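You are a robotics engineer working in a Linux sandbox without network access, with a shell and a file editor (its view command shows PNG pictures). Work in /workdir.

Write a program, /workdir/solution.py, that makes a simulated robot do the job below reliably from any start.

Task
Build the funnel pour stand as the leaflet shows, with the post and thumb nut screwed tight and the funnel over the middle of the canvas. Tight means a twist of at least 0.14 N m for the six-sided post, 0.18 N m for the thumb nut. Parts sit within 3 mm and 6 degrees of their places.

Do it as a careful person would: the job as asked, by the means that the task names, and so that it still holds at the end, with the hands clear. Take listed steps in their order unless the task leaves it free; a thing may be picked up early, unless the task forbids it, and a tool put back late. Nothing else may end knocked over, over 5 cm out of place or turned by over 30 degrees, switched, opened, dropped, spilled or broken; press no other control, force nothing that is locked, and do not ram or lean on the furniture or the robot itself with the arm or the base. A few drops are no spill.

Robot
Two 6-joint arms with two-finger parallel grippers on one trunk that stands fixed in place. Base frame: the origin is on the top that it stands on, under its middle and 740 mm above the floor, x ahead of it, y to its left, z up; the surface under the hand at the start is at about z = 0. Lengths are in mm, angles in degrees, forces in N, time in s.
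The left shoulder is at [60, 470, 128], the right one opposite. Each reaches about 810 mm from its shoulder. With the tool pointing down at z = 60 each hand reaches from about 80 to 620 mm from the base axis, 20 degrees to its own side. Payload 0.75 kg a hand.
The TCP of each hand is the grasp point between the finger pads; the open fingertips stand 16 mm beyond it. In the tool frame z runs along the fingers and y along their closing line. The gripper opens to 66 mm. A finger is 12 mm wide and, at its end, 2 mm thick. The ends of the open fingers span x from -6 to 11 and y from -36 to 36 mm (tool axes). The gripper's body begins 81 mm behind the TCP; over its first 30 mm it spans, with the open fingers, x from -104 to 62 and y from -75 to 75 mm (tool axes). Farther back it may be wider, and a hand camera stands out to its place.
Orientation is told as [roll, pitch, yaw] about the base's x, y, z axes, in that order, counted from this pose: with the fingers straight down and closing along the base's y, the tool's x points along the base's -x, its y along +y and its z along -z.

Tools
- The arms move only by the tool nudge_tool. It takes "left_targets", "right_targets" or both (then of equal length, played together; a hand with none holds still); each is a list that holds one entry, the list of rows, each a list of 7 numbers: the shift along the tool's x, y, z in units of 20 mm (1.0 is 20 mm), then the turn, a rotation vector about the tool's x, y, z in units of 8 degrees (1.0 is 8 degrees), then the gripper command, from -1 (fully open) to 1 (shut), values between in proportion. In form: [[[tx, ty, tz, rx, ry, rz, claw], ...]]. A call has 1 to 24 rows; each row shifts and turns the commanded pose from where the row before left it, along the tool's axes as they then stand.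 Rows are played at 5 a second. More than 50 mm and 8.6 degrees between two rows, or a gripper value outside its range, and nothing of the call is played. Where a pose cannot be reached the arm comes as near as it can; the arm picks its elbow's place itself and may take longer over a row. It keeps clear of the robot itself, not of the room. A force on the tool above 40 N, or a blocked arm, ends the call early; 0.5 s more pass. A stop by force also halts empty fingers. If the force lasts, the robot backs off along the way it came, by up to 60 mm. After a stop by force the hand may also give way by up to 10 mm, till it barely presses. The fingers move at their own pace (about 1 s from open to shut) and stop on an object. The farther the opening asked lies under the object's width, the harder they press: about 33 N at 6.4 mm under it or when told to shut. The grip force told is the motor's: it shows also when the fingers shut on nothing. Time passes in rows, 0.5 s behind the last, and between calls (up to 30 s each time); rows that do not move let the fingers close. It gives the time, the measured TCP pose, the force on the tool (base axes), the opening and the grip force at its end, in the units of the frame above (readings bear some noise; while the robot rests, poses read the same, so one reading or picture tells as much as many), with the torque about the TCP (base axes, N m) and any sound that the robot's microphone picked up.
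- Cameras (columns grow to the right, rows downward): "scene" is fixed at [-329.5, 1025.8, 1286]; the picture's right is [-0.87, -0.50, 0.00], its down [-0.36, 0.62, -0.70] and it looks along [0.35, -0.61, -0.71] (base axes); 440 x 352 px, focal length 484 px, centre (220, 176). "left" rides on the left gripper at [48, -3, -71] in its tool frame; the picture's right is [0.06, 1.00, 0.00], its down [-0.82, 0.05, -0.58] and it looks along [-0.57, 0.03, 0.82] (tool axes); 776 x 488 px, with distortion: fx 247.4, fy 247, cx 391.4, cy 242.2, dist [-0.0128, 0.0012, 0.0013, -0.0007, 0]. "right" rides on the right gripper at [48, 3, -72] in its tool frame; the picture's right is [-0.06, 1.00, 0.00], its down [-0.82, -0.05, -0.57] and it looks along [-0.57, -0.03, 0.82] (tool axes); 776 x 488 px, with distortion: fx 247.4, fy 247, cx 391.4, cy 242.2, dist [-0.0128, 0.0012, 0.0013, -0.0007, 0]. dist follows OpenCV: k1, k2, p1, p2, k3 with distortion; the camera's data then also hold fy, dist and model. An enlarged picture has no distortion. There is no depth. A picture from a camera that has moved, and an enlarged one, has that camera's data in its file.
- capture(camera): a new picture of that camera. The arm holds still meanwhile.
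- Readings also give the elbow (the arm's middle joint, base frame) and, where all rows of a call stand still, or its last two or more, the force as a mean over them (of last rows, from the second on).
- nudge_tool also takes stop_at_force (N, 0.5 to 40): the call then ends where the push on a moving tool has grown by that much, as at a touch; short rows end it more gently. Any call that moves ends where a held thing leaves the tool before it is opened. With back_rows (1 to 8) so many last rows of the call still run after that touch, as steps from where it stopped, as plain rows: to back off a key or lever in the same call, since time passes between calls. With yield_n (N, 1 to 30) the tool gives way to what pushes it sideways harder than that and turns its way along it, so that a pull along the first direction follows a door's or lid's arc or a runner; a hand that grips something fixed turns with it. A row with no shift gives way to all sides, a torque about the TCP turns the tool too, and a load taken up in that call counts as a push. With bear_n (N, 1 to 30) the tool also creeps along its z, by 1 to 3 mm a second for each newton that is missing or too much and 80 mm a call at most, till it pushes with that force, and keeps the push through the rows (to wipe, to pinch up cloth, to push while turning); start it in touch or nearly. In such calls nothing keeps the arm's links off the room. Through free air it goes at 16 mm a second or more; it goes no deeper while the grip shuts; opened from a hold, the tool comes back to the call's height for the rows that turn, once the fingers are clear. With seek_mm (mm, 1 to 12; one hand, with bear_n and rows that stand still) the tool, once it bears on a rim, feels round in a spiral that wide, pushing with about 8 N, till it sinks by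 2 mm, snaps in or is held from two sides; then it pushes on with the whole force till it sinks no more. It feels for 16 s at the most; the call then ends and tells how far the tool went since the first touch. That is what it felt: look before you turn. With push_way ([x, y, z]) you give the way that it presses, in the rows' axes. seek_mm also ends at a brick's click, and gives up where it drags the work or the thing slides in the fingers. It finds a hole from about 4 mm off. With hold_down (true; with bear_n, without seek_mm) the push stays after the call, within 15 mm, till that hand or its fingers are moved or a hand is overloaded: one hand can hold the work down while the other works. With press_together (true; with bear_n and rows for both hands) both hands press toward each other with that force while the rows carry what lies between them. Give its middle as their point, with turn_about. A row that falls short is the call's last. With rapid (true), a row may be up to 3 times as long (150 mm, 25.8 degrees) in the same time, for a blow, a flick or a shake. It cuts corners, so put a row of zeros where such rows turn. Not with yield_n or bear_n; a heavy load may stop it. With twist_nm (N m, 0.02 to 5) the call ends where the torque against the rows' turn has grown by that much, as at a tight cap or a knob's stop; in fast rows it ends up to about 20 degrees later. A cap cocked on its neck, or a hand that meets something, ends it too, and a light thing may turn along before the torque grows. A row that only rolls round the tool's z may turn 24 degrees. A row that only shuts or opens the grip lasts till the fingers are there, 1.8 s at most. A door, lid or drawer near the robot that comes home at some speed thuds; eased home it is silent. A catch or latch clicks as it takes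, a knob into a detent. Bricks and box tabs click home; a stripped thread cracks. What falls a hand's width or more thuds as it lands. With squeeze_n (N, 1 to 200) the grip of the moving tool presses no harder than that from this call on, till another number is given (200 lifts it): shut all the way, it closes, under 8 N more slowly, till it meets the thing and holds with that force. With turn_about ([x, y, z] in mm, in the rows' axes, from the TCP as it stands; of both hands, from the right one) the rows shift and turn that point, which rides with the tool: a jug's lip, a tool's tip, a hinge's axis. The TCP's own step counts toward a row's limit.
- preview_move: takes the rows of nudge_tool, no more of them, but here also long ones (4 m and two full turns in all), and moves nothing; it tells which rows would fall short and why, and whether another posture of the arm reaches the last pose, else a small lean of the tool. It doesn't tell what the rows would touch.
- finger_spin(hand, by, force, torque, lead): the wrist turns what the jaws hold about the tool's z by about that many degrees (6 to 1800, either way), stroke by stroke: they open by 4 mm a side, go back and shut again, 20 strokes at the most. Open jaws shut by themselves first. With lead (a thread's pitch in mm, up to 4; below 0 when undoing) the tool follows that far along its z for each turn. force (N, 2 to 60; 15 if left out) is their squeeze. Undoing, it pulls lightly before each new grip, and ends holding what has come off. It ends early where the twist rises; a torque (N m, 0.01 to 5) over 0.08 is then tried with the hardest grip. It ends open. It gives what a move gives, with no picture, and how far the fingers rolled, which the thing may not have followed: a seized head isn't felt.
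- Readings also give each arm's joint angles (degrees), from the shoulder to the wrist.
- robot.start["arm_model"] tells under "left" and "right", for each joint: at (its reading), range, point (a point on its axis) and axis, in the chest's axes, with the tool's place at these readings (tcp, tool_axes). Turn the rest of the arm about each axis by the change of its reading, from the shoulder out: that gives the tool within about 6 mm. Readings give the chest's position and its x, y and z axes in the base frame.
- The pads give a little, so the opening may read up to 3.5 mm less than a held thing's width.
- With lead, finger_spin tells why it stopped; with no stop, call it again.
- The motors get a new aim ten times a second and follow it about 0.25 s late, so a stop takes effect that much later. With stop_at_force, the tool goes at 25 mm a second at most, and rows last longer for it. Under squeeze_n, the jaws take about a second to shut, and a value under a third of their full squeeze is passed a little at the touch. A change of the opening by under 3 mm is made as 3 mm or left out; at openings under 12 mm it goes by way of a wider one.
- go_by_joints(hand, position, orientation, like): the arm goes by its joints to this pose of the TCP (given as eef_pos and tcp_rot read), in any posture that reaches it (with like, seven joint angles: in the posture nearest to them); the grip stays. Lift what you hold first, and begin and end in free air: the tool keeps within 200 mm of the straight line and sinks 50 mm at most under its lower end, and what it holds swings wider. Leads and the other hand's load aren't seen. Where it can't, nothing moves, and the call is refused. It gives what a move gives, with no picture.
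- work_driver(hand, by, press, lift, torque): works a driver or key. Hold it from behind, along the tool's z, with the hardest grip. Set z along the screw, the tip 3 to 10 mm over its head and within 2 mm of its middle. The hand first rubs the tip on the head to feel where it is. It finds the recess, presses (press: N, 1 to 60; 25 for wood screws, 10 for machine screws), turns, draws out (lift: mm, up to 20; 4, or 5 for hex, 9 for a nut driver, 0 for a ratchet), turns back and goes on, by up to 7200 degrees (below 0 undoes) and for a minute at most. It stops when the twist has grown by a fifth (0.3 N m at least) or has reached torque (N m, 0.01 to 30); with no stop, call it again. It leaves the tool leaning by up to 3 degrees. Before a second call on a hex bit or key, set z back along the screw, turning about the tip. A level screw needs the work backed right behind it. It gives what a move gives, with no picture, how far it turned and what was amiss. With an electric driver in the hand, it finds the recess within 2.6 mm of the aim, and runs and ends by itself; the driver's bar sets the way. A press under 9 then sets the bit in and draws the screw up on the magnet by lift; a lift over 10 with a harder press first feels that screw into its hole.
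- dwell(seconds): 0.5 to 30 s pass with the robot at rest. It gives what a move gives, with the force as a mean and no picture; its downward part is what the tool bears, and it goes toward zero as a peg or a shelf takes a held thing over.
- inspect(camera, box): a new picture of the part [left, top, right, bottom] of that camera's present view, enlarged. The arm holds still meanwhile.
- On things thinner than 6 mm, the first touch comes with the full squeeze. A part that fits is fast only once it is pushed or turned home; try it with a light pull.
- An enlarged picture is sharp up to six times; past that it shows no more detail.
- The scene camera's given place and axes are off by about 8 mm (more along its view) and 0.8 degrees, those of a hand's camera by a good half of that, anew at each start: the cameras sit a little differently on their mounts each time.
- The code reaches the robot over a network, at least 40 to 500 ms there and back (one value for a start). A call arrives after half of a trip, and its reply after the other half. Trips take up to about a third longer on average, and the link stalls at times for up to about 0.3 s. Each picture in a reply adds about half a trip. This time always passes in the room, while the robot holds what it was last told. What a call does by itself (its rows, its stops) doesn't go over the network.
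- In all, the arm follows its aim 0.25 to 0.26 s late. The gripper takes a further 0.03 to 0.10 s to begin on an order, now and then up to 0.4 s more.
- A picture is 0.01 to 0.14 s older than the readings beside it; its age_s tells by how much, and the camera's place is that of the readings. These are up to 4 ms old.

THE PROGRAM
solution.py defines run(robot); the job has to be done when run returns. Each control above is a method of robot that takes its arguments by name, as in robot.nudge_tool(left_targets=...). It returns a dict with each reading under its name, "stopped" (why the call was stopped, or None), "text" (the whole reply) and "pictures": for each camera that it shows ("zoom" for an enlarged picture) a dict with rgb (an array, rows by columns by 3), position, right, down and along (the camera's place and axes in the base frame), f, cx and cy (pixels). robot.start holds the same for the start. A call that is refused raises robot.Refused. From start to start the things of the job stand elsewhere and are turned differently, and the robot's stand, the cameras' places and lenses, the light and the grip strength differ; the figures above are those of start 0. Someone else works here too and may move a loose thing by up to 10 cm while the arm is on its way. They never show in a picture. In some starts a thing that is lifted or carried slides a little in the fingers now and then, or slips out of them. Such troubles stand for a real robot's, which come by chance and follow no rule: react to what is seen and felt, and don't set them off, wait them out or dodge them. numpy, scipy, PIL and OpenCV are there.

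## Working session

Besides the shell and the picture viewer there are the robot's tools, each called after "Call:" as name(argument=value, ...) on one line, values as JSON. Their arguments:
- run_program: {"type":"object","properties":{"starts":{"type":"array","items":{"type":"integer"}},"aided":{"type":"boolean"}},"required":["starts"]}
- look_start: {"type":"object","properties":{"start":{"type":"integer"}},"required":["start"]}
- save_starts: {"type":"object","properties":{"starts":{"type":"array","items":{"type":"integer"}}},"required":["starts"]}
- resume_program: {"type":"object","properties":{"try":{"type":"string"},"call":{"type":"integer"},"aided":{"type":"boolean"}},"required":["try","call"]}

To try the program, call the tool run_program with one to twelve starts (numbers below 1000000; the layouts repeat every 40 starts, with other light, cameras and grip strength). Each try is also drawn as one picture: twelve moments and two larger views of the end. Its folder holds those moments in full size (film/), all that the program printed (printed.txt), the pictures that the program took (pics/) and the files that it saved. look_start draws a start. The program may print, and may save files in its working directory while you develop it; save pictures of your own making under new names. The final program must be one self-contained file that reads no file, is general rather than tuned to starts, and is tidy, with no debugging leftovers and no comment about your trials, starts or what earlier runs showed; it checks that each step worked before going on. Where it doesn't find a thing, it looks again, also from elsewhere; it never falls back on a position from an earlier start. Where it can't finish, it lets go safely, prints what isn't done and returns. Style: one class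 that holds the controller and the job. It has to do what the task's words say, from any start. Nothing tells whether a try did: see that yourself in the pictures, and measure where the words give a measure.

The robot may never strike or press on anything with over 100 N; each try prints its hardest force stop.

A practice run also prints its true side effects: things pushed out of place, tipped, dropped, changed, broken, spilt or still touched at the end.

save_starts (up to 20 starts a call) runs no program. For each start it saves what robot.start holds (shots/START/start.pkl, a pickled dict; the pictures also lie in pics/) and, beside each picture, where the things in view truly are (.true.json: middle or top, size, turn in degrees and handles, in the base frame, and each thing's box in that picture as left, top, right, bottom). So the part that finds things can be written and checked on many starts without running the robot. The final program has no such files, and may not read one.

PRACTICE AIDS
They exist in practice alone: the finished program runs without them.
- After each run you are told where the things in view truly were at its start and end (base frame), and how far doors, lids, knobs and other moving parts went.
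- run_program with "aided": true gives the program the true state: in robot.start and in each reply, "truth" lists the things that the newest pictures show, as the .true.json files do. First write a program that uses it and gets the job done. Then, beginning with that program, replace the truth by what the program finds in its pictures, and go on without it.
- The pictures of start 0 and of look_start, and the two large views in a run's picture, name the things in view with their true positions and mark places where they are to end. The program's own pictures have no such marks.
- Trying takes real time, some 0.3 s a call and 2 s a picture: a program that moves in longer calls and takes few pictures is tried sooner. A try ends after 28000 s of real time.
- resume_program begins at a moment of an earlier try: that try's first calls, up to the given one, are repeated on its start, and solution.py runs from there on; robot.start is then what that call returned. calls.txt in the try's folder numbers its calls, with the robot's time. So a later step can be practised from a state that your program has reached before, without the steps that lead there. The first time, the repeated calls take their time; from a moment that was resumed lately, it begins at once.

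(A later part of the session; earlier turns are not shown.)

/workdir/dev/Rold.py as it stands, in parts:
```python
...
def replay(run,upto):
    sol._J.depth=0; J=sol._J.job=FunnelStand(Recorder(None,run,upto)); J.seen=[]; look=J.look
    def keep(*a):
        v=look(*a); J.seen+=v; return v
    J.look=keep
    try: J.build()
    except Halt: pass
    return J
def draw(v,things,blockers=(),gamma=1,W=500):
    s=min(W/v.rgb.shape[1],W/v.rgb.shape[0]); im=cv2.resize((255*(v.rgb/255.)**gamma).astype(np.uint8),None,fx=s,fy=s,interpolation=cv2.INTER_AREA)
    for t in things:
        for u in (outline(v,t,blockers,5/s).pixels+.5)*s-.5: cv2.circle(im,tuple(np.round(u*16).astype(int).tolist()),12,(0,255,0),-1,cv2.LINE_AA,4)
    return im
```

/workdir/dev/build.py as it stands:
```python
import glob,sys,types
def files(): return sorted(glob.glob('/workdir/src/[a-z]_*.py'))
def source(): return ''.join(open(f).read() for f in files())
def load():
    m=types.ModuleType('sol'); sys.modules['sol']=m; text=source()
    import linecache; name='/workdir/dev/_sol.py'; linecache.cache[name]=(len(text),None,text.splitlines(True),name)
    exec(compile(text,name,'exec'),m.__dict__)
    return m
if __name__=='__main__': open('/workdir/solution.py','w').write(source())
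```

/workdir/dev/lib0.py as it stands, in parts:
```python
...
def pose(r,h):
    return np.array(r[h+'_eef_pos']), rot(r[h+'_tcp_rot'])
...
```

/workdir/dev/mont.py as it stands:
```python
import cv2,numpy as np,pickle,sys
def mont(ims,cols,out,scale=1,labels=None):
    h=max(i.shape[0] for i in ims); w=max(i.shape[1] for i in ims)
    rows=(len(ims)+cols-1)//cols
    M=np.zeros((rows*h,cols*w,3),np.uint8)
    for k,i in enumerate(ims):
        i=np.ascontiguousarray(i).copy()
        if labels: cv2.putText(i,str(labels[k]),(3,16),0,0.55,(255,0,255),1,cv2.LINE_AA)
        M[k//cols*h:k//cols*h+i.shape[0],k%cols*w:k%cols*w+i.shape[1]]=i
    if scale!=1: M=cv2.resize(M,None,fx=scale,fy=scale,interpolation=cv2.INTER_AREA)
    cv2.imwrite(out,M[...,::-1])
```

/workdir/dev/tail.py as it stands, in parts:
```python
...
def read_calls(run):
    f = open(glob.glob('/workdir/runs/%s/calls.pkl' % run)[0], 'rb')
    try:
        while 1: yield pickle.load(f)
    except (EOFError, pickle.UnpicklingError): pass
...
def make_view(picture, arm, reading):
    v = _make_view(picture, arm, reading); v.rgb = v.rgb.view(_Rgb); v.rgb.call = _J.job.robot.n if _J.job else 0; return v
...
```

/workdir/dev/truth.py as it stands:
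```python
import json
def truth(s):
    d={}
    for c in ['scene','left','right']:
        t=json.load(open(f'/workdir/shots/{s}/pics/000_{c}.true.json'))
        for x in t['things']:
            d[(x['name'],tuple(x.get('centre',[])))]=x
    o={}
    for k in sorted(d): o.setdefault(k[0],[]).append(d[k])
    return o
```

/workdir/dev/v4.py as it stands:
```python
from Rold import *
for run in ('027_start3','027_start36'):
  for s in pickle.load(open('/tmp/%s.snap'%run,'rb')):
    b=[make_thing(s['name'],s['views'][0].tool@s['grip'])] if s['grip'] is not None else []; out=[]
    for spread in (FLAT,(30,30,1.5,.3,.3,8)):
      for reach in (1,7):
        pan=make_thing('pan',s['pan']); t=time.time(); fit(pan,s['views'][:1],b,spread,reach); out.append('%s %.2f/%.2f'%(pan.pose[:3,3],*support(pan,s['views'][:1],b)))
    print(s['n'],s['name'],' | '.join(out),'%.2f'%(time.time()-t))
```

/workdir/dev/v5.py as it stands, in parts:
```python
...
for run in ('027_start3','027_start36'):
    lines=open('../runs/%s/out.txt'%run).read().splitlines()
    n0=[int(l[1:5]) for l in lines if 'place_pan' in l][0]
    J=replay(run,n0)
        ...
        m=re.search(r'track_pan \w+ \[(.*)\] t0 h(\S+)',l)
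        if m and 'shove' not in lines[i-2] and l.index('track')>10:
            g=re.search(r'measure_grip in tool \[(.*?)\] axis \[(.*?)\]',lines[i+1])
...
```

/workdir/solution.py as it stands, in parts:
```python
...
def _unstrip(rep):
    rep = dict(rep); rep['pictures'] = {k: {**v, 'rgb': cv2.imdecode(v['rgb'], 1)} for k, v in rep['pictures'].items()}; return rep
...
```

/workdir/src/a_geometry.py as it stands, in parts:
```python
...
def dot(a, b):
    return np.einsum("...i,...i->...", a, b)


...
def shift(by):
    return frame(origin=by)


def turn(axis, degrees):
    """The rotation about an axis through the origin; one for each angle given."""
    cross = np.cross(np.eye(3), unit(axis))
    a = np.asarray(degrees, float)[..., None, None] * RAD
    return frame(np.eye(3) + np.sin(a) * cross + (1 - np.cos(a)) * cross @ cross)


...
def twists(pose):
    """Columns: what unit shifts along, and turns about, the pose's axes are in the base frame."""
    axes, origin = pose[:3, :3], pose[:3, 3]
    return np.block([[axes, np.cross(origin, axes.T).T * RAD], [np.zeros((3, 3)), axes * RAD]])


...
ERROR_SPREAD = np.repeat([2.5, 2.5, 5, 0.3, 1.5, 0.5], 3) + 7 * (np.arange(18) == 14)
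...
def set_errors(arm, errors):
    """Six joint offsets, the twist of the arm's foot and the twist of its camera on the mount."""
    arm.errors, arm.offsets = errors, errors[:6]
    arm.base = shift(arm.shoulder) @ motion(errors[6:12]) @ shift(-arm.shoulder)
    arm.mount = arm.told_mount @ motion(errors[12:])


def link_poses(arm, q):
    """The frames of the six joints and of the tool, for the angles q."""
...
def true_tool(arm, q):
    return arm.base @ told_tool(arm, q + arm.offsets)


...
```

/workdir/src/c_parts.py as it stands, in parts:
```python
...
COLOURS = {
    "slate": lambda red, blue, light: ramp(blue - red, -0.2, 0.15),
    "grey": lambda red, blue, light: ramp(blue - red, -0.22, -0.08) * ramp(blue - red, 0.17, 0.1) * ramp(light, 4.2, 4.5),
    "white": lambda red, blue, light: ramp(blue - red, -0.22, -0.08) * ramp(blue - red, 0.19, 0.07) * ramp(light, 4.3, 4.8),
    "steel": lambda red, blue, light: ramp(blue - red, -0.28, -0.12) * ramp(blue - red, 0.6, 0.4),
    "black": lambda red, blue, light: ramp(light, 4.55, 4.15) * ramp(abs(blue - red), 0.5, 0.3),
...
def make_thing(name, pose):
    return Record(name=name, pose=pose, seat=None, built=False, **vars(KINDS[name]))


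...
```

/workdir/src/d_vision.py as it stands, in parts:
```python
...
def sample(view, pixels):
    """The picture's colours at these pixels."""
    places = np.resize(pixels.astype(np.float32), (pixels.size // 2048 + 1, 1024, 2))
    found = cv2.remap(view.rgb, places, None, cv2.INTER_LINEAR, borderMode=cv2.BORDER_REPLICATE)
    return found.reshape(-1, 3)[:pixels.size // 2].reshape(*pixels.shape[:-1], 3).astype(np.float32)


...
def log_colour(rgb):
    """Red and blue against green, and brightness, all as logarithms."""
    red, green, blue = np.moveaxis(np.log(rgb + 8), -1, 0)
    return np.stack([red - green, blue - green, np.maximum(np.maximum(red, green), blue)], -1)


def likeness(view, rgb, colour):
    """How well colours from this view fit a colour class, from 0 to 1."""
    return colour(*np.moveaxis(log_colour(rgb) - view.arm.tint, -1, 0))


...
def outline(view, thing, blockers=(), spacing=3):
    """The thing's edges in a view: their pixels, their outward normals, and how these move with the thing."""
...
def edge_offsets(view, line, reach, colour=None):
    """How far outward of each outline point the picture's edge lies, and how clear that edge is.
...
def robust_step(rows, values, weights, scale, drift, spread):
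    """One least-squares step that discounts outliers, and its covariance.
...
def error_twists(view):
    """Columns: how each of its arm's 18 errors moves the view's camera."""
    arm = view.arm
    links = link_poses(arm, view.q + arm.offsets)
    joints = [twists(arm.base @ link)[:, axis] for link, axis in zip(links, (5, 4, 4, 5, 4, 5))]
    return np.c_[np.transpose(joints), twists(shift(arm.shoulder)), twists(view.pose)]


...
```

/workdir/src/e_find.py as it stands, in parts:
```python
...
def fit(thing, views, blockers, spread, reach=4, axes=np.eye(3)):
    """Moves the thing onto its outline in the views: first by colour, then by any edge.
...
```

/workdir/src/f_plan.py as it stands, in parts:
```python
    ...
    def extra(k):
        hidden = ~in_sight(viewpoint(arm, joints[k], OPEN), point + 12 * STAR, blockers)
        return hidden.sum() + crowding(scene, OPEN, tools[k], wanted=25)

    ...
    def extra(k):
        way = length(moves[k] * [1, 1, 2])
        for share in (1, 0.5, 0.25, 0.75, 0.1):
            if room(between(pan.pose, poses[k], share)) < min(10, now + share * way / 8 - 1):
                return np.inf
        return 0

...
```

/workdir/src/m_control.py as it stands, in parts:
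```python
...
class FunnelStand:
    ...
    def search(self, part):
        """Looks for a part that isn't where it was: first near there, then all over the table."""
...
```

```bash
cd /workdir/dev; python3 - <<'E'
s=open('v5.py').read()
s=s.replace("m=re.search(r'track_pan \\w+ \\[(.*)\\] t0 h(\\S+)',l)","m=re.search(r'track_pan \\w+ \\[(.*)\\] t0 h(\\S+)',l)").replace("and l.index('track')>10","and held")
open('v5.py','w').write(s)
E
python3 v5.py; python3 v4.py
```

```text
12
19
221 riser [253.9   5.1  -0. ] 0.46/0.60 | [251.4   5.   -0. ] 0.44/0.58 | [253.1   5.1  -0.3] 0.48/0.63 | [252.6   5.    1.2] 0.56/0.88 0.08
264 riser [254.1   4.6   0. ] 0.55/0.46 | [253.3   1.6   0. ] 0.44/0.56 | [253.7   4.8   0.3] 0.57/0.49 | [253.1   5.5   1.4] 0.64/0.93 0.06
315 riser [255.2   4.5   0. ] 0.44/0.04 | [252.3   2.5   0. ] 0.30/0.52 | [255.3   4.6   0.8] 0.47/0.06 | [252.7   2.7   1.9] 0.33/0.69 0.06
330 riser [255.6   4.4   0. ] 0.44/0.04 | [252.9   1.3   0. ] 0.37/0.20 | [255.7   4.5   0.7] 0.46/0.06 | [253.5   1.7   2.2] 0.41/0.44 0.05
341 riser [255.6   4.2   0. ] 0.43/0.02 | [252.7   0.9   0. ] 0.38/0.48 | [255.7   4.2   0.7] 0.46/0.08 | [253.2   1.4   2. ] 0.43/0.70 0.05
353 riser [255.3   4.1   0. ] 0.44/0.03 | [252.4   0.9   0. ] 0.38/0.48 | [255.4   4.1   0.5] 0.47/0.07 | [252.9   1.3   1.9] 0.44/0.69 0.06
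364 riser [255.4   4.8   0. ] 0.46/0.04 | [252.4   2.8   0. ] 0.31/0.51 | [255.6   4.9   1. ] 0.49/0.07 | [252.9   3.    2.1] 0.36/0.72 0.06
375 riser [255.1   4.    0. ] 0.41/0.01 | [252.1   0.8   0. ] 0.35/0.47 | [255.2   4.1   0.8] 0.48/0.07 | [252.8   1.3   2.1] 0.46/0.70 0.05
415 riser [252.3   4.5  -0. ] 0.44/0.49 | [252.3   4.6  -0. ] 0.44/0.53 | [252.4   4.5   0.5] 0.50/0.62 | [252.7   4.6   1.2] 0.51/0.70 0.05
456 riser [252.6   4.3   0. ] 0.33/0.27 | [252.7  12.3   0. ] 0.30/0.26 | [252.7   4.8   1.1] 0.45/0.38 | [252.6  15.7   2.1] 0.47/0.51 0.08
490 riser [252.8   4.7   0. ] 0.53/0.44 | [252.9   3.2   0. ] 0.52/0.47 | [252.8   4.6   0.4] 0.54/0.47 | [253.2   5.    1.8] 0.54/0.72 0.05
598 post [252.6   3.7  -0. ] 0.31/0.47 | [252.7   5.8  -0. ] 0.32/0.55 | [252.6   4.2  -0.3] 0.32/0.48 | [252.6   5.2   0.6] 0.32/0.55 0.05
126 riser [269.4  11.6   0. ] 0.47/0.55 | [269.6  11.5   0. ] 0.47/0.56 | [268.1  13.4   1.3] 0.62/0.89 | [267.9  15.1   1.5] 0.66/0.94 0.10
137 riser [269.1  11.7   0. ] 0.47/0.51 | [269.8  11.5   0. ] 0.46/0.57 | [268.1  13.9   1.4] 0.63/0.94 | [268.1  14.8   1.5] 0.65/0.94 0.07
148 riser [267.6  12.9   0. ] 0.62/0.50 | [271.6  10.5   0. ] 0.48/0.60 | [267.4  13.3   0.6] 0.65/0.52 | [267.6  15.3   1.8] 0.68/0.95 0.07
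161 riser [267.5  12.6   0. ] 0.62/0.50 | [271.9  10.   -0. ] 0.47/0.58 | [268.   14.4   0.7] 0.67/0.50 | [267.6  15.2   1.7] 0.68/0.93 0.06
173 riser [267.3  12.6   0. ] 0.60/0.46 | [271.8   9.9  -0. ] 0.49/0.59 | [266.9  13.8   0.6] 0.64/0.48 | [267.2  15.3   1.6] 0.68/0.93 0.07
210 riser [267.5  13.1   0. ] 0.57/0.45 | [269.8  11.1  -0. ] 0.47/0.54 | [267.9  14.2   0.5] 0.61/0.45 | [267.9  15.4   1.6] 0.65/0.94 0.06
223 riser [267.6  13.1  -0. ] 0.57/0.45 | [269.7  11.4   0. ] 0.46/0.54 | [268.   14.2   0.4] 0.61/0.44 | [268.1  15.5   1.5] 0.65/0.94 0.06
233 riser [267.7  12.7   0. ] 0.59/0.45 | [270.2  10.6   0. ] 0.47/0.56 | [267.7  12.8   0.4] 0.60/0.46 | [268.1  15.1   1.7] 0.66/0.94 0.06
245 riser [267.6  12.7   0. ] 0.58/0.46 | [269.9  11.2   0. ] 0.46/0.57 | [267.7  13.    0.3] 0.61/0.46 | [268.1  15.4   1.6] 0.66/0.94 0.06
258 riser [267.7  12.5   0. ] 0.58/0.44 | [270.6  10.4   0. ] 0.45/0.55 | [267.8  12.6   0.5] 0.60/0.45 | [268.1  15.1   1.8] 0.65/0.94 0.06
305 riser [266.4  14.2  -0. ] 0.50/0.48 | [266.4  14.2  -0. ] 0.50/0.49 | [267.2  14.3   0.8] 0.58/0.66 | [267.7  14.8   1.5] 0.58/0.85 0.05
346 riser [266.6  14.    0. ] 0.67/0.52 | [268.3  14.6  -0. ] 0.66/0.84 | [266.3  14.1   0.2] 0.67/0.52 | [267.5  15.5   0.8] 0.70/0.91 0.07
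356 riser [266.7  13.9   0. ] 0.67/0.47 | [268.6  14.3   0. ] 0.68/0.92 | [266.5  14.1   0.1] 0.67/0.48 | [268.2  14.4   0.4] 0.67/0.93 0.06
398 riser [266.9  14.3   0. ] 0.32/0.01 | [268.6  11.8  -0. ] 0.33/0.38 | [267.8  14.1  -0. ] 0.41/0.21 | [269.3  11.1   1.5] 0.46/0.71 0.05
432 riser [268.   14.9  -0. ] 0.48/0.56 | [265.4  14.4  -0. ] 0.48/0.46 | [267.5  14.7  -0.2] 0.56/0.64 | [267.4  14.7   1. ] 0.59/0.84 0.05
561 post [266.9  14.9   0. ] 0.45/0.58 | [266.9  14.9   0. ] 0.45/0.58 | [267.   14.6  -0. ] 0.46/0.56 | [267.   15.1   0.7] 0.50/0.62 0.05
572 post [267.   14.7   0. ] 0.46/0.56 | [267.   14.7   0. ] 0.46/0.56 | [267.   14.5  -0.1] 0.49/0.56 | [267.1  15.    0.7] 0.51/0.62 0.05
583 post [267.1  14.8   0. ] 0.47/0.52 | [267.1  14.8   0. ] 0.47/0.53 | [267.1  14.6   0.1] 0.49/0.53 | [267.   15.3   2. ] 0.51/0.63 0.05
594 post [267.1  14.7   0. ] 0.48/0.57 | [267.1  14.7   0. ] 0.47/0.57 | [267.1  14.5  -0.1] 0.48/0.57 | [267.1  15.    0.8] 0.50/0.63 0.05
```

```bash
cd /workdir/dev; cat > v6.py <<'E'
from Rold import *
ims=[]
for s in pickle.load(open('/tmp/027_start3.snap','rb')):
    if s['n'] not in (315,456): continue
    b=[make_thing(s['name'],s['views'][0].tool@s['grip'])] if s['grip'] is not None else []
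    pan=make_thing('pan',s['pan']); fit(pan,s['views'][:1],b,(30,30,1.5,.3,.3,8),7)
    ims+=[draw(s['views'][0],[pan],b,W=900),draw(s['views'][1],[pan]+b,b,W=560)]
mont(ims,2,'../pics/a.png')
E
python3 v6.py
```

```text
(no output)
```

View /workdir/pics/a.png

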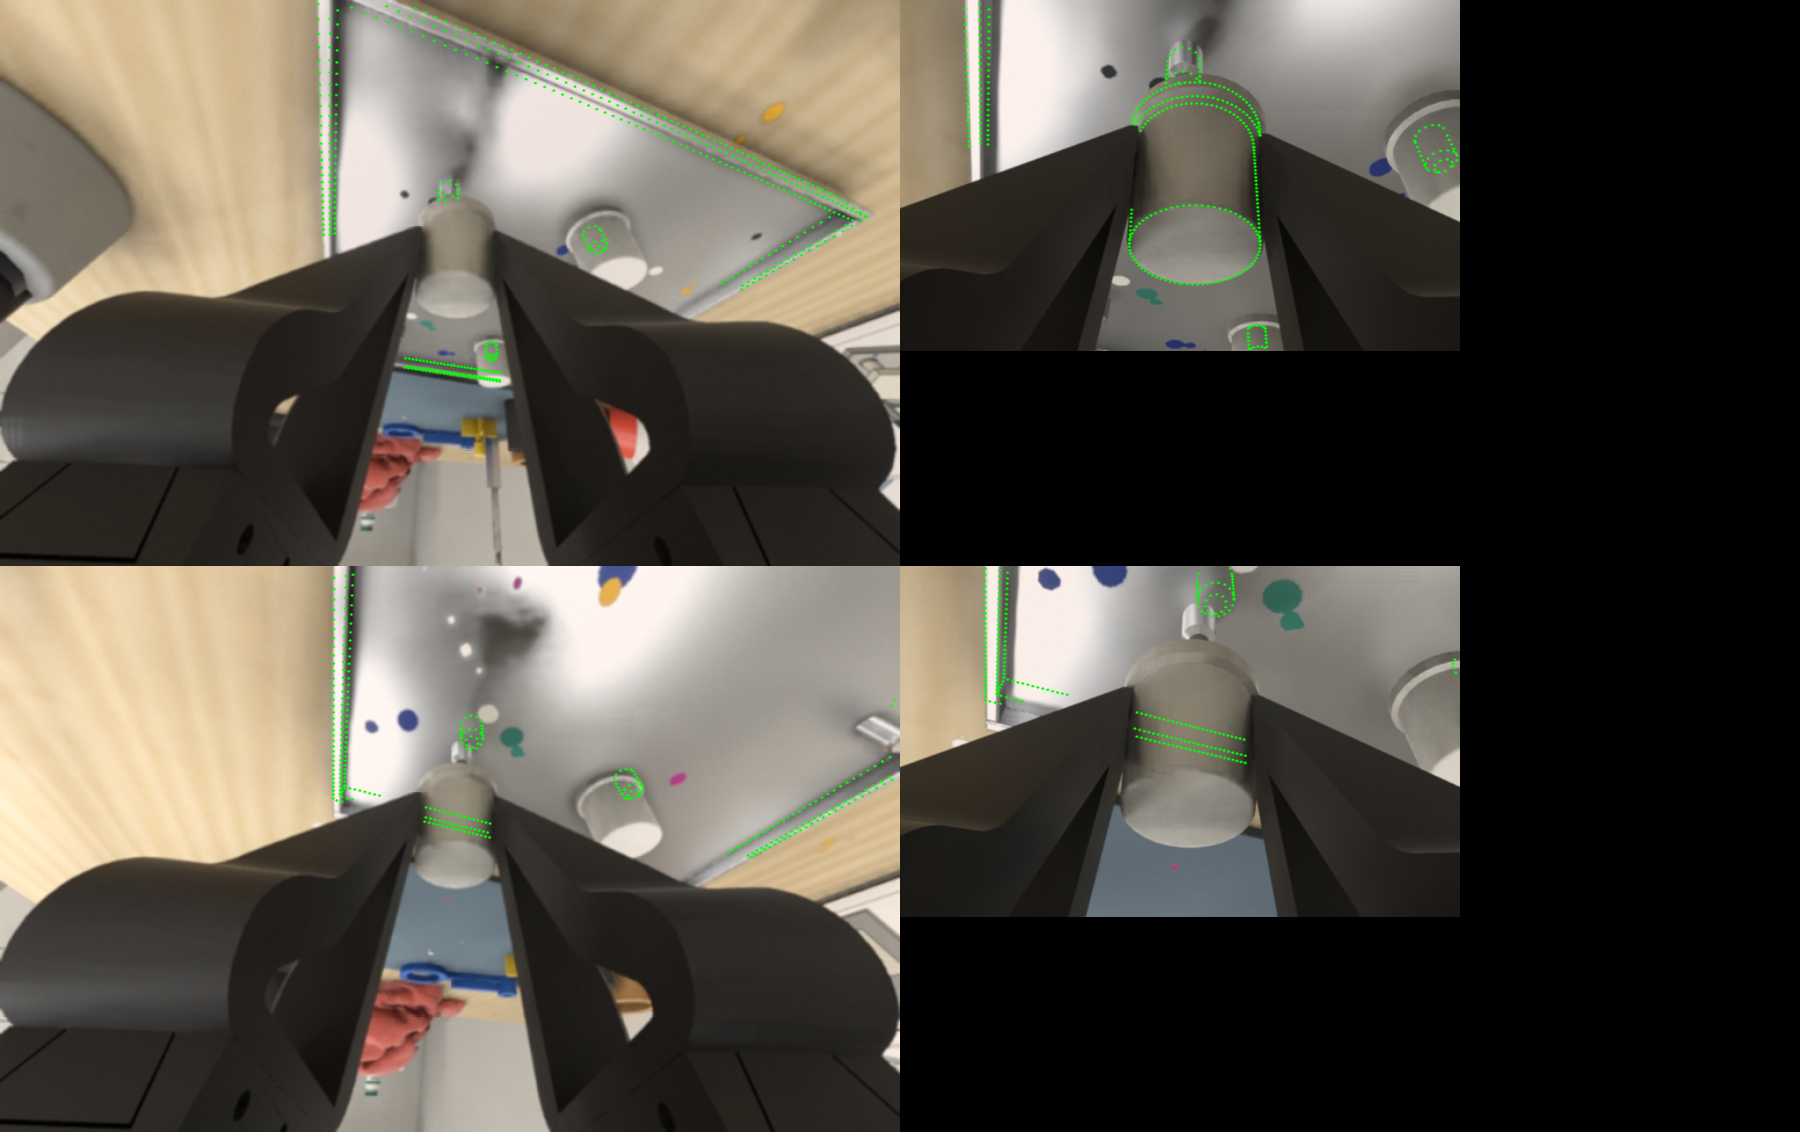

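```bash
cd /workdir; python3 -c "
import json,glob
for f in sorted(glob.glob('shots/3/pics/*scene*.true.json')):
    d=json.load(open(f))
    for t in (d if isinstance(d,list) else d.get('things',d)): print(t)
" | cut -c1-230; cat runs/027_start3/printed.txt; cat dev/S.py | head -40
```

```text
{'name': 'drip pan', 'centre': [335.0, 10.0, 11.0], 'size': [220.0, 220.0, 22.0], 'yaw': -94.0, 'tilt': 0, 'foot_top_z': [0.0, 22.0], 'box': [156, 131, 286, 235]}
{'name': 'canvas riser', 'centre': [269.0, 182.0, 21.0], 'size': [28.0, 28.0, 30.0], 'yaw': -5.0, 'tilt': 0, 'foot_top_z': [6.0, 36.0], 'box': [154, 124, 166, 140]}
{'name': 'canvas riser', 'centre': [412.0, 331.0, 21.0], 'size': [28.0, 28.0, 30.0], 'yaw': 8.0, 'tilt': 0, 'foot_top_z': [6.0, 36.0], 'box': [181, 66, 191, 81]}
{'name': 'canvas riser', 'centre': [372.0, 223.0, 21.0], 'size': [28.0, 28.0, 30.0], 'yaw': 61.0, 'tilt': 0, 'foot_top_z': [6.0, 36.0], 'box': [186, 97, 197, 113]}
{'name': 'canvas riser', 'centre': [402.0, 168.0, 21.0], 'size': [28.0, 28.0, 30.0], 'yaw': 78.0, 'tilt': 0, 'foot_top_z': [6.0, 36.0], 'box': [206, 107, 217, 123]}
{'name': 'small canvas', 'centre': [302.0, 276.0, 49.0], 'size': [150.0, 100.0, 16.0], 'yaw': -92.0, 'tilt': 0, 'foot_top_z': [41.0, 57.0], 'box': [124, 66, 186, 122]}
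{'name': 'spacer sleeve', 'centre': [352.0, -173.0, 31.0], 'size': [20.0, 20.0, 50.0], 'yaw': 50.0, 'tilt': 0, 'foot_top_z': [6.0, 56.0], 'box': [269, 220, 277, 241]}
{'name': 'ring arm', 'centre': [305.0, -343.0, 16.0], 'size': [56.0, 145.0, 20.0], 'yaw': -83.0, 'tilt': 0, 'foot_top_z': [6.0, 26.0], 'box': [265, 291, 331, 348]}
{'name': 'pouring funnel', 'centre': [446.0, -153.0, 23.0], 'size': [56.0, 56.0, 74.0], 'yaw': -58.0, 'tilt': 72, 'foot_top_z': [-19.0, 65.0], 'box': [293, 184, 322, 214]}
{'name': 'funnel divider', 'centre': [348.0, -258.0, 28.0], 'size': [47.0, 47.0, 43.0], 'yaw': -75.0, 'tilt': 0, 'foot_top_z': [6.0, 49.0], 'box': [282, 259, 303, 280]}
{'name': 'six-sided post', 'centre': [405.0, -335.0, 82.0], 'size': [24.0, 24.0, 151.0], 'yaw': 90.0, 'tilt': 0, 'foot_top_z': [6.0, 157.0], 'box': [333, 256, 361, 297]}
{'name': 'thumb nut', 'centre': [154.0, -287.0, 8.0], 'size': [30.0, 30.0, 15.0], 'yaw': 111.0, 'tilt': 0, 'foot_top_z': [0.0, 15.0], 'box': [205, 324, 220, 331]}
{'name': 'riser board', 'centre': [342.0, 275.0, 21.0], 'size': [220.0, 250.0, 41.0], 'yaw': -92.0, 'tilt': 0, 'foot_top_z': [0.0, 41.0], 'box': [110, 63, 230, 149]}
{'name': 'funnel board', 'centre': [315.0, -255.0, 31.0], 'size': [220.0, 250.0, 62.0], 'yaw': -90.0, 'tilt': 0, 'foot_top_z': [0.0, 62.0], 'box': [194, 209, 363, 345]}
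{'name': 'funnel stand leaflet', 'centre': [592.0, 25.0, 133.0], 'size': [420.0, 193.0, 265.0], 'yaw': -91.0, 'tilt': 0, 'foot_top_z': [0.0, 265.0], 'box': [233, 0, 427, 212]}
{'name': 'red painting t-shirt', 'centre': [256.0, -529.0, 35.0], 'corners': [[171.0, -580.0, 59.0], [254.0, -626.0, 31.0], [379.0, -511.0, 5.0], [286.0, -414.0, 3.0]], 'top_z': 103.0, 'own_corners': [[197.0, -553.0, 1.0], [247.0,
Setback: the riser won't go on
Setback: the pan has moved
Setback: the post isn't to be found
Setback: the post isn't to be found
Setback: the post isn't to be found
Setback: the post isn't to be found
Setback: the post isn't to be found
Setback: the post isn't to be found
Not done: the post, the sleeve, the ring arm, the thumb nut, the funnel, the divider
import build,pickle,sys,time,glob,os
sol=build.load(); globals().update({k:v for k,v in sol.__dict__.items() if not k.startswith('__')})
from mont import mont
np.set_printoptions(precision=2,suppress=True,linewidth=200)
def draw(v,things,scale=1,box=None,gamma=1,blockers=None,col=(0,255,0)):
    im=(255*(v.rgb/255.)**gamma).astype(np.uint8); o=np.zeros(2)
    if box is not None:
        x0,y0,x1,y1=[int(b) for b in box]; o=np.array([x0,y0]); im=cv2.warpAffine(im,np.array([[1.,0,-x0],[0,1,-y0]]),(x1-x0,y1-y0))
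    im=cv2.resize(im,None,fx=scale,fy=scale,interpolation=cv2.INTER_CUBIC)
    for t in things:
        l=outline(v,t,things if blockers is None else blockers,5/scale)
        for u in (l.pixels-o+.5)*scale-.5: cv2.circle(im,tuple(np.round(u*16).astype(int).tolist()),12,col,-1,cv2.LINE_AA,4)
    return im
def around(v,t,scale_to=380,margin=1.25,things=None,gamma=1,blockers=None):
    c=apply(t.pose,t.shape.middle); u=project(v,c); r=max(8,int(margin*t.shape.radius*v.focus[0]/length(c-v.eye)))
    im=draw(v,things or [t],scale_to/(2*r),[u[0]-r,u[1]-r,int(u[0]-r)+2*r,int(u[1]-r)+2*r],gamma,blockers)
    return im[:scale_to,:scale_to]
def calls(run):
    f=open((glob.glob('/workdir/runs/%s'%run) or glob.glob('/workdir/runs/%s*'%run))[0]+'/calls.pkl','rb'); C=[]
    try:
        while 1: C.append(pickle.load(f))
    except (EOFError,pickle.UnpicklingError): pass
    return C
from truth import truth
RUNS=(39,2,1,5,9,11,13,18,22,24,27,28)
def survey(run):
    C=calls(run); st=C[0][2]; arms={h:make_arm(st,h) for h in ('left','right')}; V=[make_view(st['pictures'][h],arms[h],st) for h in ('right','left')]
    for p,c in zip(C,C[1:]):
        if c[0]=='capture': V.append(make_view(c[2]['pictures'][c[1]['camera']],arms[c[1]['camera']],p[2]))
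    return arms,V
def calibrated(s):
    arms,V=survey('025_start%d'%s); A,M=pickle.load(open('/workdir/dev/025_%d.cal'%s,'rb'))
    for h,a in arms.items(): set_errors(a,A[h][0]); a.tint=A[h][1]
    for v in V: place_view(v)
    return arms,V,M
NAMES={'riser':'canvas riser','canvas':'small canvas','post':'six-sided post','sleeve':'spacer sleeve','ring arm':'ring arm','nut':'thumb nut','funnel':'pouring funnel','divider':'funnel divider'}
def to_ours(s,M):
    T=truth(s); A=np.array([m[:2,3] for m in M[:2]]); W=np.array([T[n][0]['centre'][:2] for n in ('funnel board','riser board')])
    th=heading(A[1]-A[0])-heading(W[1]-W[0]); return shift([*A.mean(0),0])@turn(Z,th)@shift([*-W.mean(0),0])
def found(s): return [make_thing(n,p) for n,p in pickle.load(open('/workdir/dev/025_%d.things'%s,'rb'))]
```

```bash
cd /workdir/dev; cat > v7.py <<'E'
from Rold import *
np.set_printoptions(precision=2)
for run,n0,n1 in (('027_start3',196,590),('027_start36',100,560)):
    lines=open('../runs/%s/out.txt'%run).read().splitlines()
    J=replay(run,[int(l[1:5]) for l in lines if 'place_pan' in l][0]); V=[]; last=None
    for n,c in enumerate(read_calls(run)):
        if n>n1: break
        if c[0]=='capture':
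            h=c[1]['camera']; v=make_view(sol._unstrip(c[2])['pictures'][h],getattr(J,h),last); v.n=n; V.append(v)
        elif c[0]!='inspect': last=c[2]
    pickle.dump(([(t.name,t.pose) for t in J.fixtures[:2]],J.arms,V),open('/tmp/%s.views'%run,'wb')); print(len(V),[l[:70] for l in lines if 'track_pan True' in l or 'install riser' in l][:8])
E
python3 v7.py
```

```text
76 ['#77     track_pan True [300.8  -7.4   0. ] t0 h-94 0.58 ', '#97     track_pan True [277.4   4.3  -0. ] t0 h-87 0.54 ', '#115    track_pan True [258.9   2.6  -0. ] t0 h-89 0.53 ', '#131    track_pan True [254.3   4.5  -0. ] t0 h-87 0.51 ', '#146    track_pan True [254.    4.2  -0. ] t0 h-87 0.52 ', '#162    track_pan True [254.2   4.6  -0. ] t0 h-87 0.52 ', '#179    track_pan True [253.7   4.5  -0. ] t0 h-87 0.52 ', '#196    track_pan True [253.8   4.6  -0. ] t0 h-87 0.52 ']
79 ['#84     track_pan True [281.8   2.1   0. ] t0 h98 0.67 ', '#104    track_pan True [267.7  15.1   0. ] t0 h102 0.65 ', '#104  install riser', '#126      track_pan True [269.5  11.6   0. ] t0 h100 0.48 ', '#137      track_pan True [269.2  11.8   0. ] t0 h100 0.47 ', '#148      track_pan True [268.1  12.7   0. ] t0 h101 0.61 ', '#161      track_pan True [267.6  12.5   0. ] t0 h102 0.62 ', '#173      track_pan True [267.3  12.7   0. ] t0 h102 0.60 ']
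```

```bash
cd /workdir/dev; cat > v8.py <<'E'
from Rold import *
np.set_printoptions(precision=2)
def loads(arm,q):
    L=link_poses(arm,q); sh,el,wr,tcp=L[1][:3,3],L[2][:3,3],L[3][:3,3],L[6][:3,3]; r=turn(Z,q[0])[:3,0]
    hand=(wr+tcp)/2
    return np.array([((el-sh)@r*1.0+(wr-sh)@r*0.6+(hand-sh)@r*0.9)/1000-.8, ((wr-el)@r*0.6+(hand-el)@r*.9)/500-.8, (hand-wr)@L[3][:3,0]/100])
def place(v):
    d=np.zeros(6); d[[1,2,4]]=v.arm.extra[:3]*loads(v.arm,v.q); v.tool=true_tool(v.arm,v.q+d); v.pose=v.tool@v.arm.mount; v.eye=v.pose[:3,3]; v.focus=v.f0*(1+v.arm.extra[3]/100)
def cal(arm,marks,views,reaches,sp):
    spread=np.r_[ERROR_SPREAD,sp,np.tile([50,50,10],len(marks))]; first=22
    for reach in reaches:
        rows,values,weights=[],[],[]
        for view in views:
            slopes=error_twists(view); slopes=np.c_[slopes,slopes[:,[1,2,4]]*loads(arm,view.q)]
            for k,mark in enumerate(marks):
                if mark.name=='tray' and view.n<n0: continue
                line=outline(view,mark,spacing=6); offsets,clear=edge_offsets(view,line,reach,None)
                row=np.zeros((len(offsets),len(spread))); row[:,:21]=-line.wrench@slopes; row[:,21]=dot(line.pixels-view.centre,line.normals)/100
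                row[:,first+3*k:first+3*k+3]=line.wrench@twists(mark.pose)[:,[0,1,5]]
                rows.append(row),values.append(offsets),weights.append(.1*clear)
        drift=np.r_[arm.errors,arm.extra,np.zeros(3*len(marks))]
        step,cov=robust_step(np.vstack(rows),np.concatenate(values),np.concatenate(weights),reach/5,drift,spread)
        set_errors(arm,arm.errors+step[:18]); arm.extra=arm.extra+step[18:22]
        for mark,(x,y,yaw) in zip(marks,step[first:].reshape(-1,3)): mark.pose=mark.pose@shift((x,y,0))@turn(Z,yaw)
        for v in views: place(v)
    v=np.concatenate(values); w=np.concatenate(weights); return (w*np.exp(-(v/.7)**2)).sum()/w.sum(), np.sqrt(np.diag(cov))[18:22]
for run,n0,p in (('027_start3',131,shift((253.8,4.6,0))@turn(Z,-87)),('027_start36',100,shift((267.7,15.1,0))@turn(Z,102))):
  for sp in ([1e-3]*4,[2,2,2,1e-3],[2,2,2,1]):
    B,arms,V=pickle.load(open('/tmp/%s.views'%run,'rb')); arm=arms[0]; V=[v for v in V if v.arm.hand=='left']
    for v in V: v.arm=arm; v.f0=v.focus
    arm.extra=np.zeros(4); e0=arm.errors.copy(); marks=[make_thing(*B[1]),make_thing('tray',p)]
    r=cal(arm,marks,V,(3,2.5,2,2,1.5,1.5,1.5),sp); print(run,len(V),r,'extra',arm.extra,'d',arm.errors-e0,marks[1].pose[:3,3])
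E
python3 v8.py
```

```text
027_start3 52 (np.float64(0.5737354951071395), array([0., 0., 0., 0.])) extra [ 0. -0. -0. -0.] d [-0.4  -0.22  0.05 -0.06  0.19 -0.05 -0.2  -0.99 -1.77  0.19 -0.15 -0.01  0.55  0.06 -0.01 -0.04 -0.09 -0.12] [249.58   3.23   0.  ]
027_start3 52 (np.float64(0.5739378718406324), array([0.02, 0.04, 0.02, 0.  ])) extra [ 0.05 -0.1  -0.01 -0.  ] d [-0.4  -0.27  0.07 -0.05  0.21 -0.03 -0.2  -0.99 -1.92  0.21 -0.13 -0.01  0.54  0.11 -0.07 -0.03 -0.08 -0.14] [249.53   3.36   0.  ]
027_start3 52 (np.float64(0.5730136362858954), array([0.02, 0.04, 0.02, 0.04])) extra [ 0.05 -0.09 -0.06 -0.2 ] d [-0.4  -0.28  0.08 -0.05  0.25 -0.05 -0.2  -0.99 -2.13  0.2  -0.15 -0.01  0.53  0.08  0.22 -0.04 -0.08 -0.12] [249.62   3.37   0.  ]
027_start36 57 (np.float64(0.6118385319595729), array([0., 0., 0., 0.])) extra [-0. -0. -0. -0.] d [-0.61 -0.32  0.03 -0.04  0.19 -0.09 -0.13 -2.62 -1.18  0.31  0.01 -0.01  0.88 -0.84 -0.12 -0.17 -0.09 -0.17] [262.42  11.26   0.  ]
027_start36 57 (np.float64(0.6097138113944905), array([0.02, 0.05, 0.02, 0.  ])) extra [-0.13 -0.21 -0.08 -0.  ] d [-0.61 -0.08 -0.1  -0.04  0.3  -0.   -0.13 -2.62 -1.31  0.21 -0.15 -0.01  0.7  -0.69 -0.2  -0.14 -0.04 -0.2 ] [262.81  10.86   0.  ]
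027_start36 57 (np.float64(0.6086688021283638), array([0.02, 0.05, 0.02, 0.03])) extra [-0.12 -0.19 -0.09 -0.1 ] d [-0.61 -0.11 -0.09 -0.04  0.3   0.   -0.13 -2.62 -1.38  0.23 -0.15 -0.01  0.7  -0.72 -0.05 -0.15 -0.04 -0.21] [262.84  10.88   0.  ]
```

```bash
cd /workdir/dev; cat > v9.py <<'E'
from Rold import *
np.set_printoptions(precision=2)
for s in pickle.load(open('/tmp/027_start3.snap','rb')):
    if s['n']!=456: continue
    v=s['views'][0]; print(v.arm.tint)
    for u in [(320,60),(550,20),(480,100),(650,150),(400,60),(200,60),(392,210),(392,260),(292,100)]:
        c=sample(v,np.array([u],float)); l=log_colour(c)-v.arm.tint; print(u,c,l,l[:,1]-l[:,0],likeness(v,c,COLOURS['grey']),likeness(v,c,COLOURS['white']))
E
python3 v9.py
```

```text
[ 0.03 -0.03  0.03]
(320, 60) [[206. 203. 201.]] [[-0.01  0.02  5.34]] [0.04] [1.] [1.]
(550, 20) [[255. 244. 239.]] [[0.01 0.01 5.54]] [-0.] [1.] [1.]
(480, 100) [[218. 213. 207.]] [[-0.01  0.    5.39]] [0.01] [1.] [1.]
(650, 150) [[164. 158. 149.]] [[ 0.01 -0.02  5.12]] [-0.03] [1.] [1.]
(400, 60) [[118. 117. 113.]] [[-0.02 -0.    4.81]] [0.02] [1.] [1.]
(200, 60) [[226. 202. 162.]] [[ 0.08 -0.18  5.43]] [-0.26] [0.] [0.]
(392, 210) [[152. 143. 126.]] [[ 0.03 -0.09  5.05]] [-0.12] [0.73] [0.73]
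(392, 260) [[163. 159. 149.]] [[-0.   -0.03  5.11]] [-0.03] [1.] [1.]
(292, 100) [[255. 247. 242.]] [[0.   0.01 5.54]] [0.01] [1.] [1.]
```

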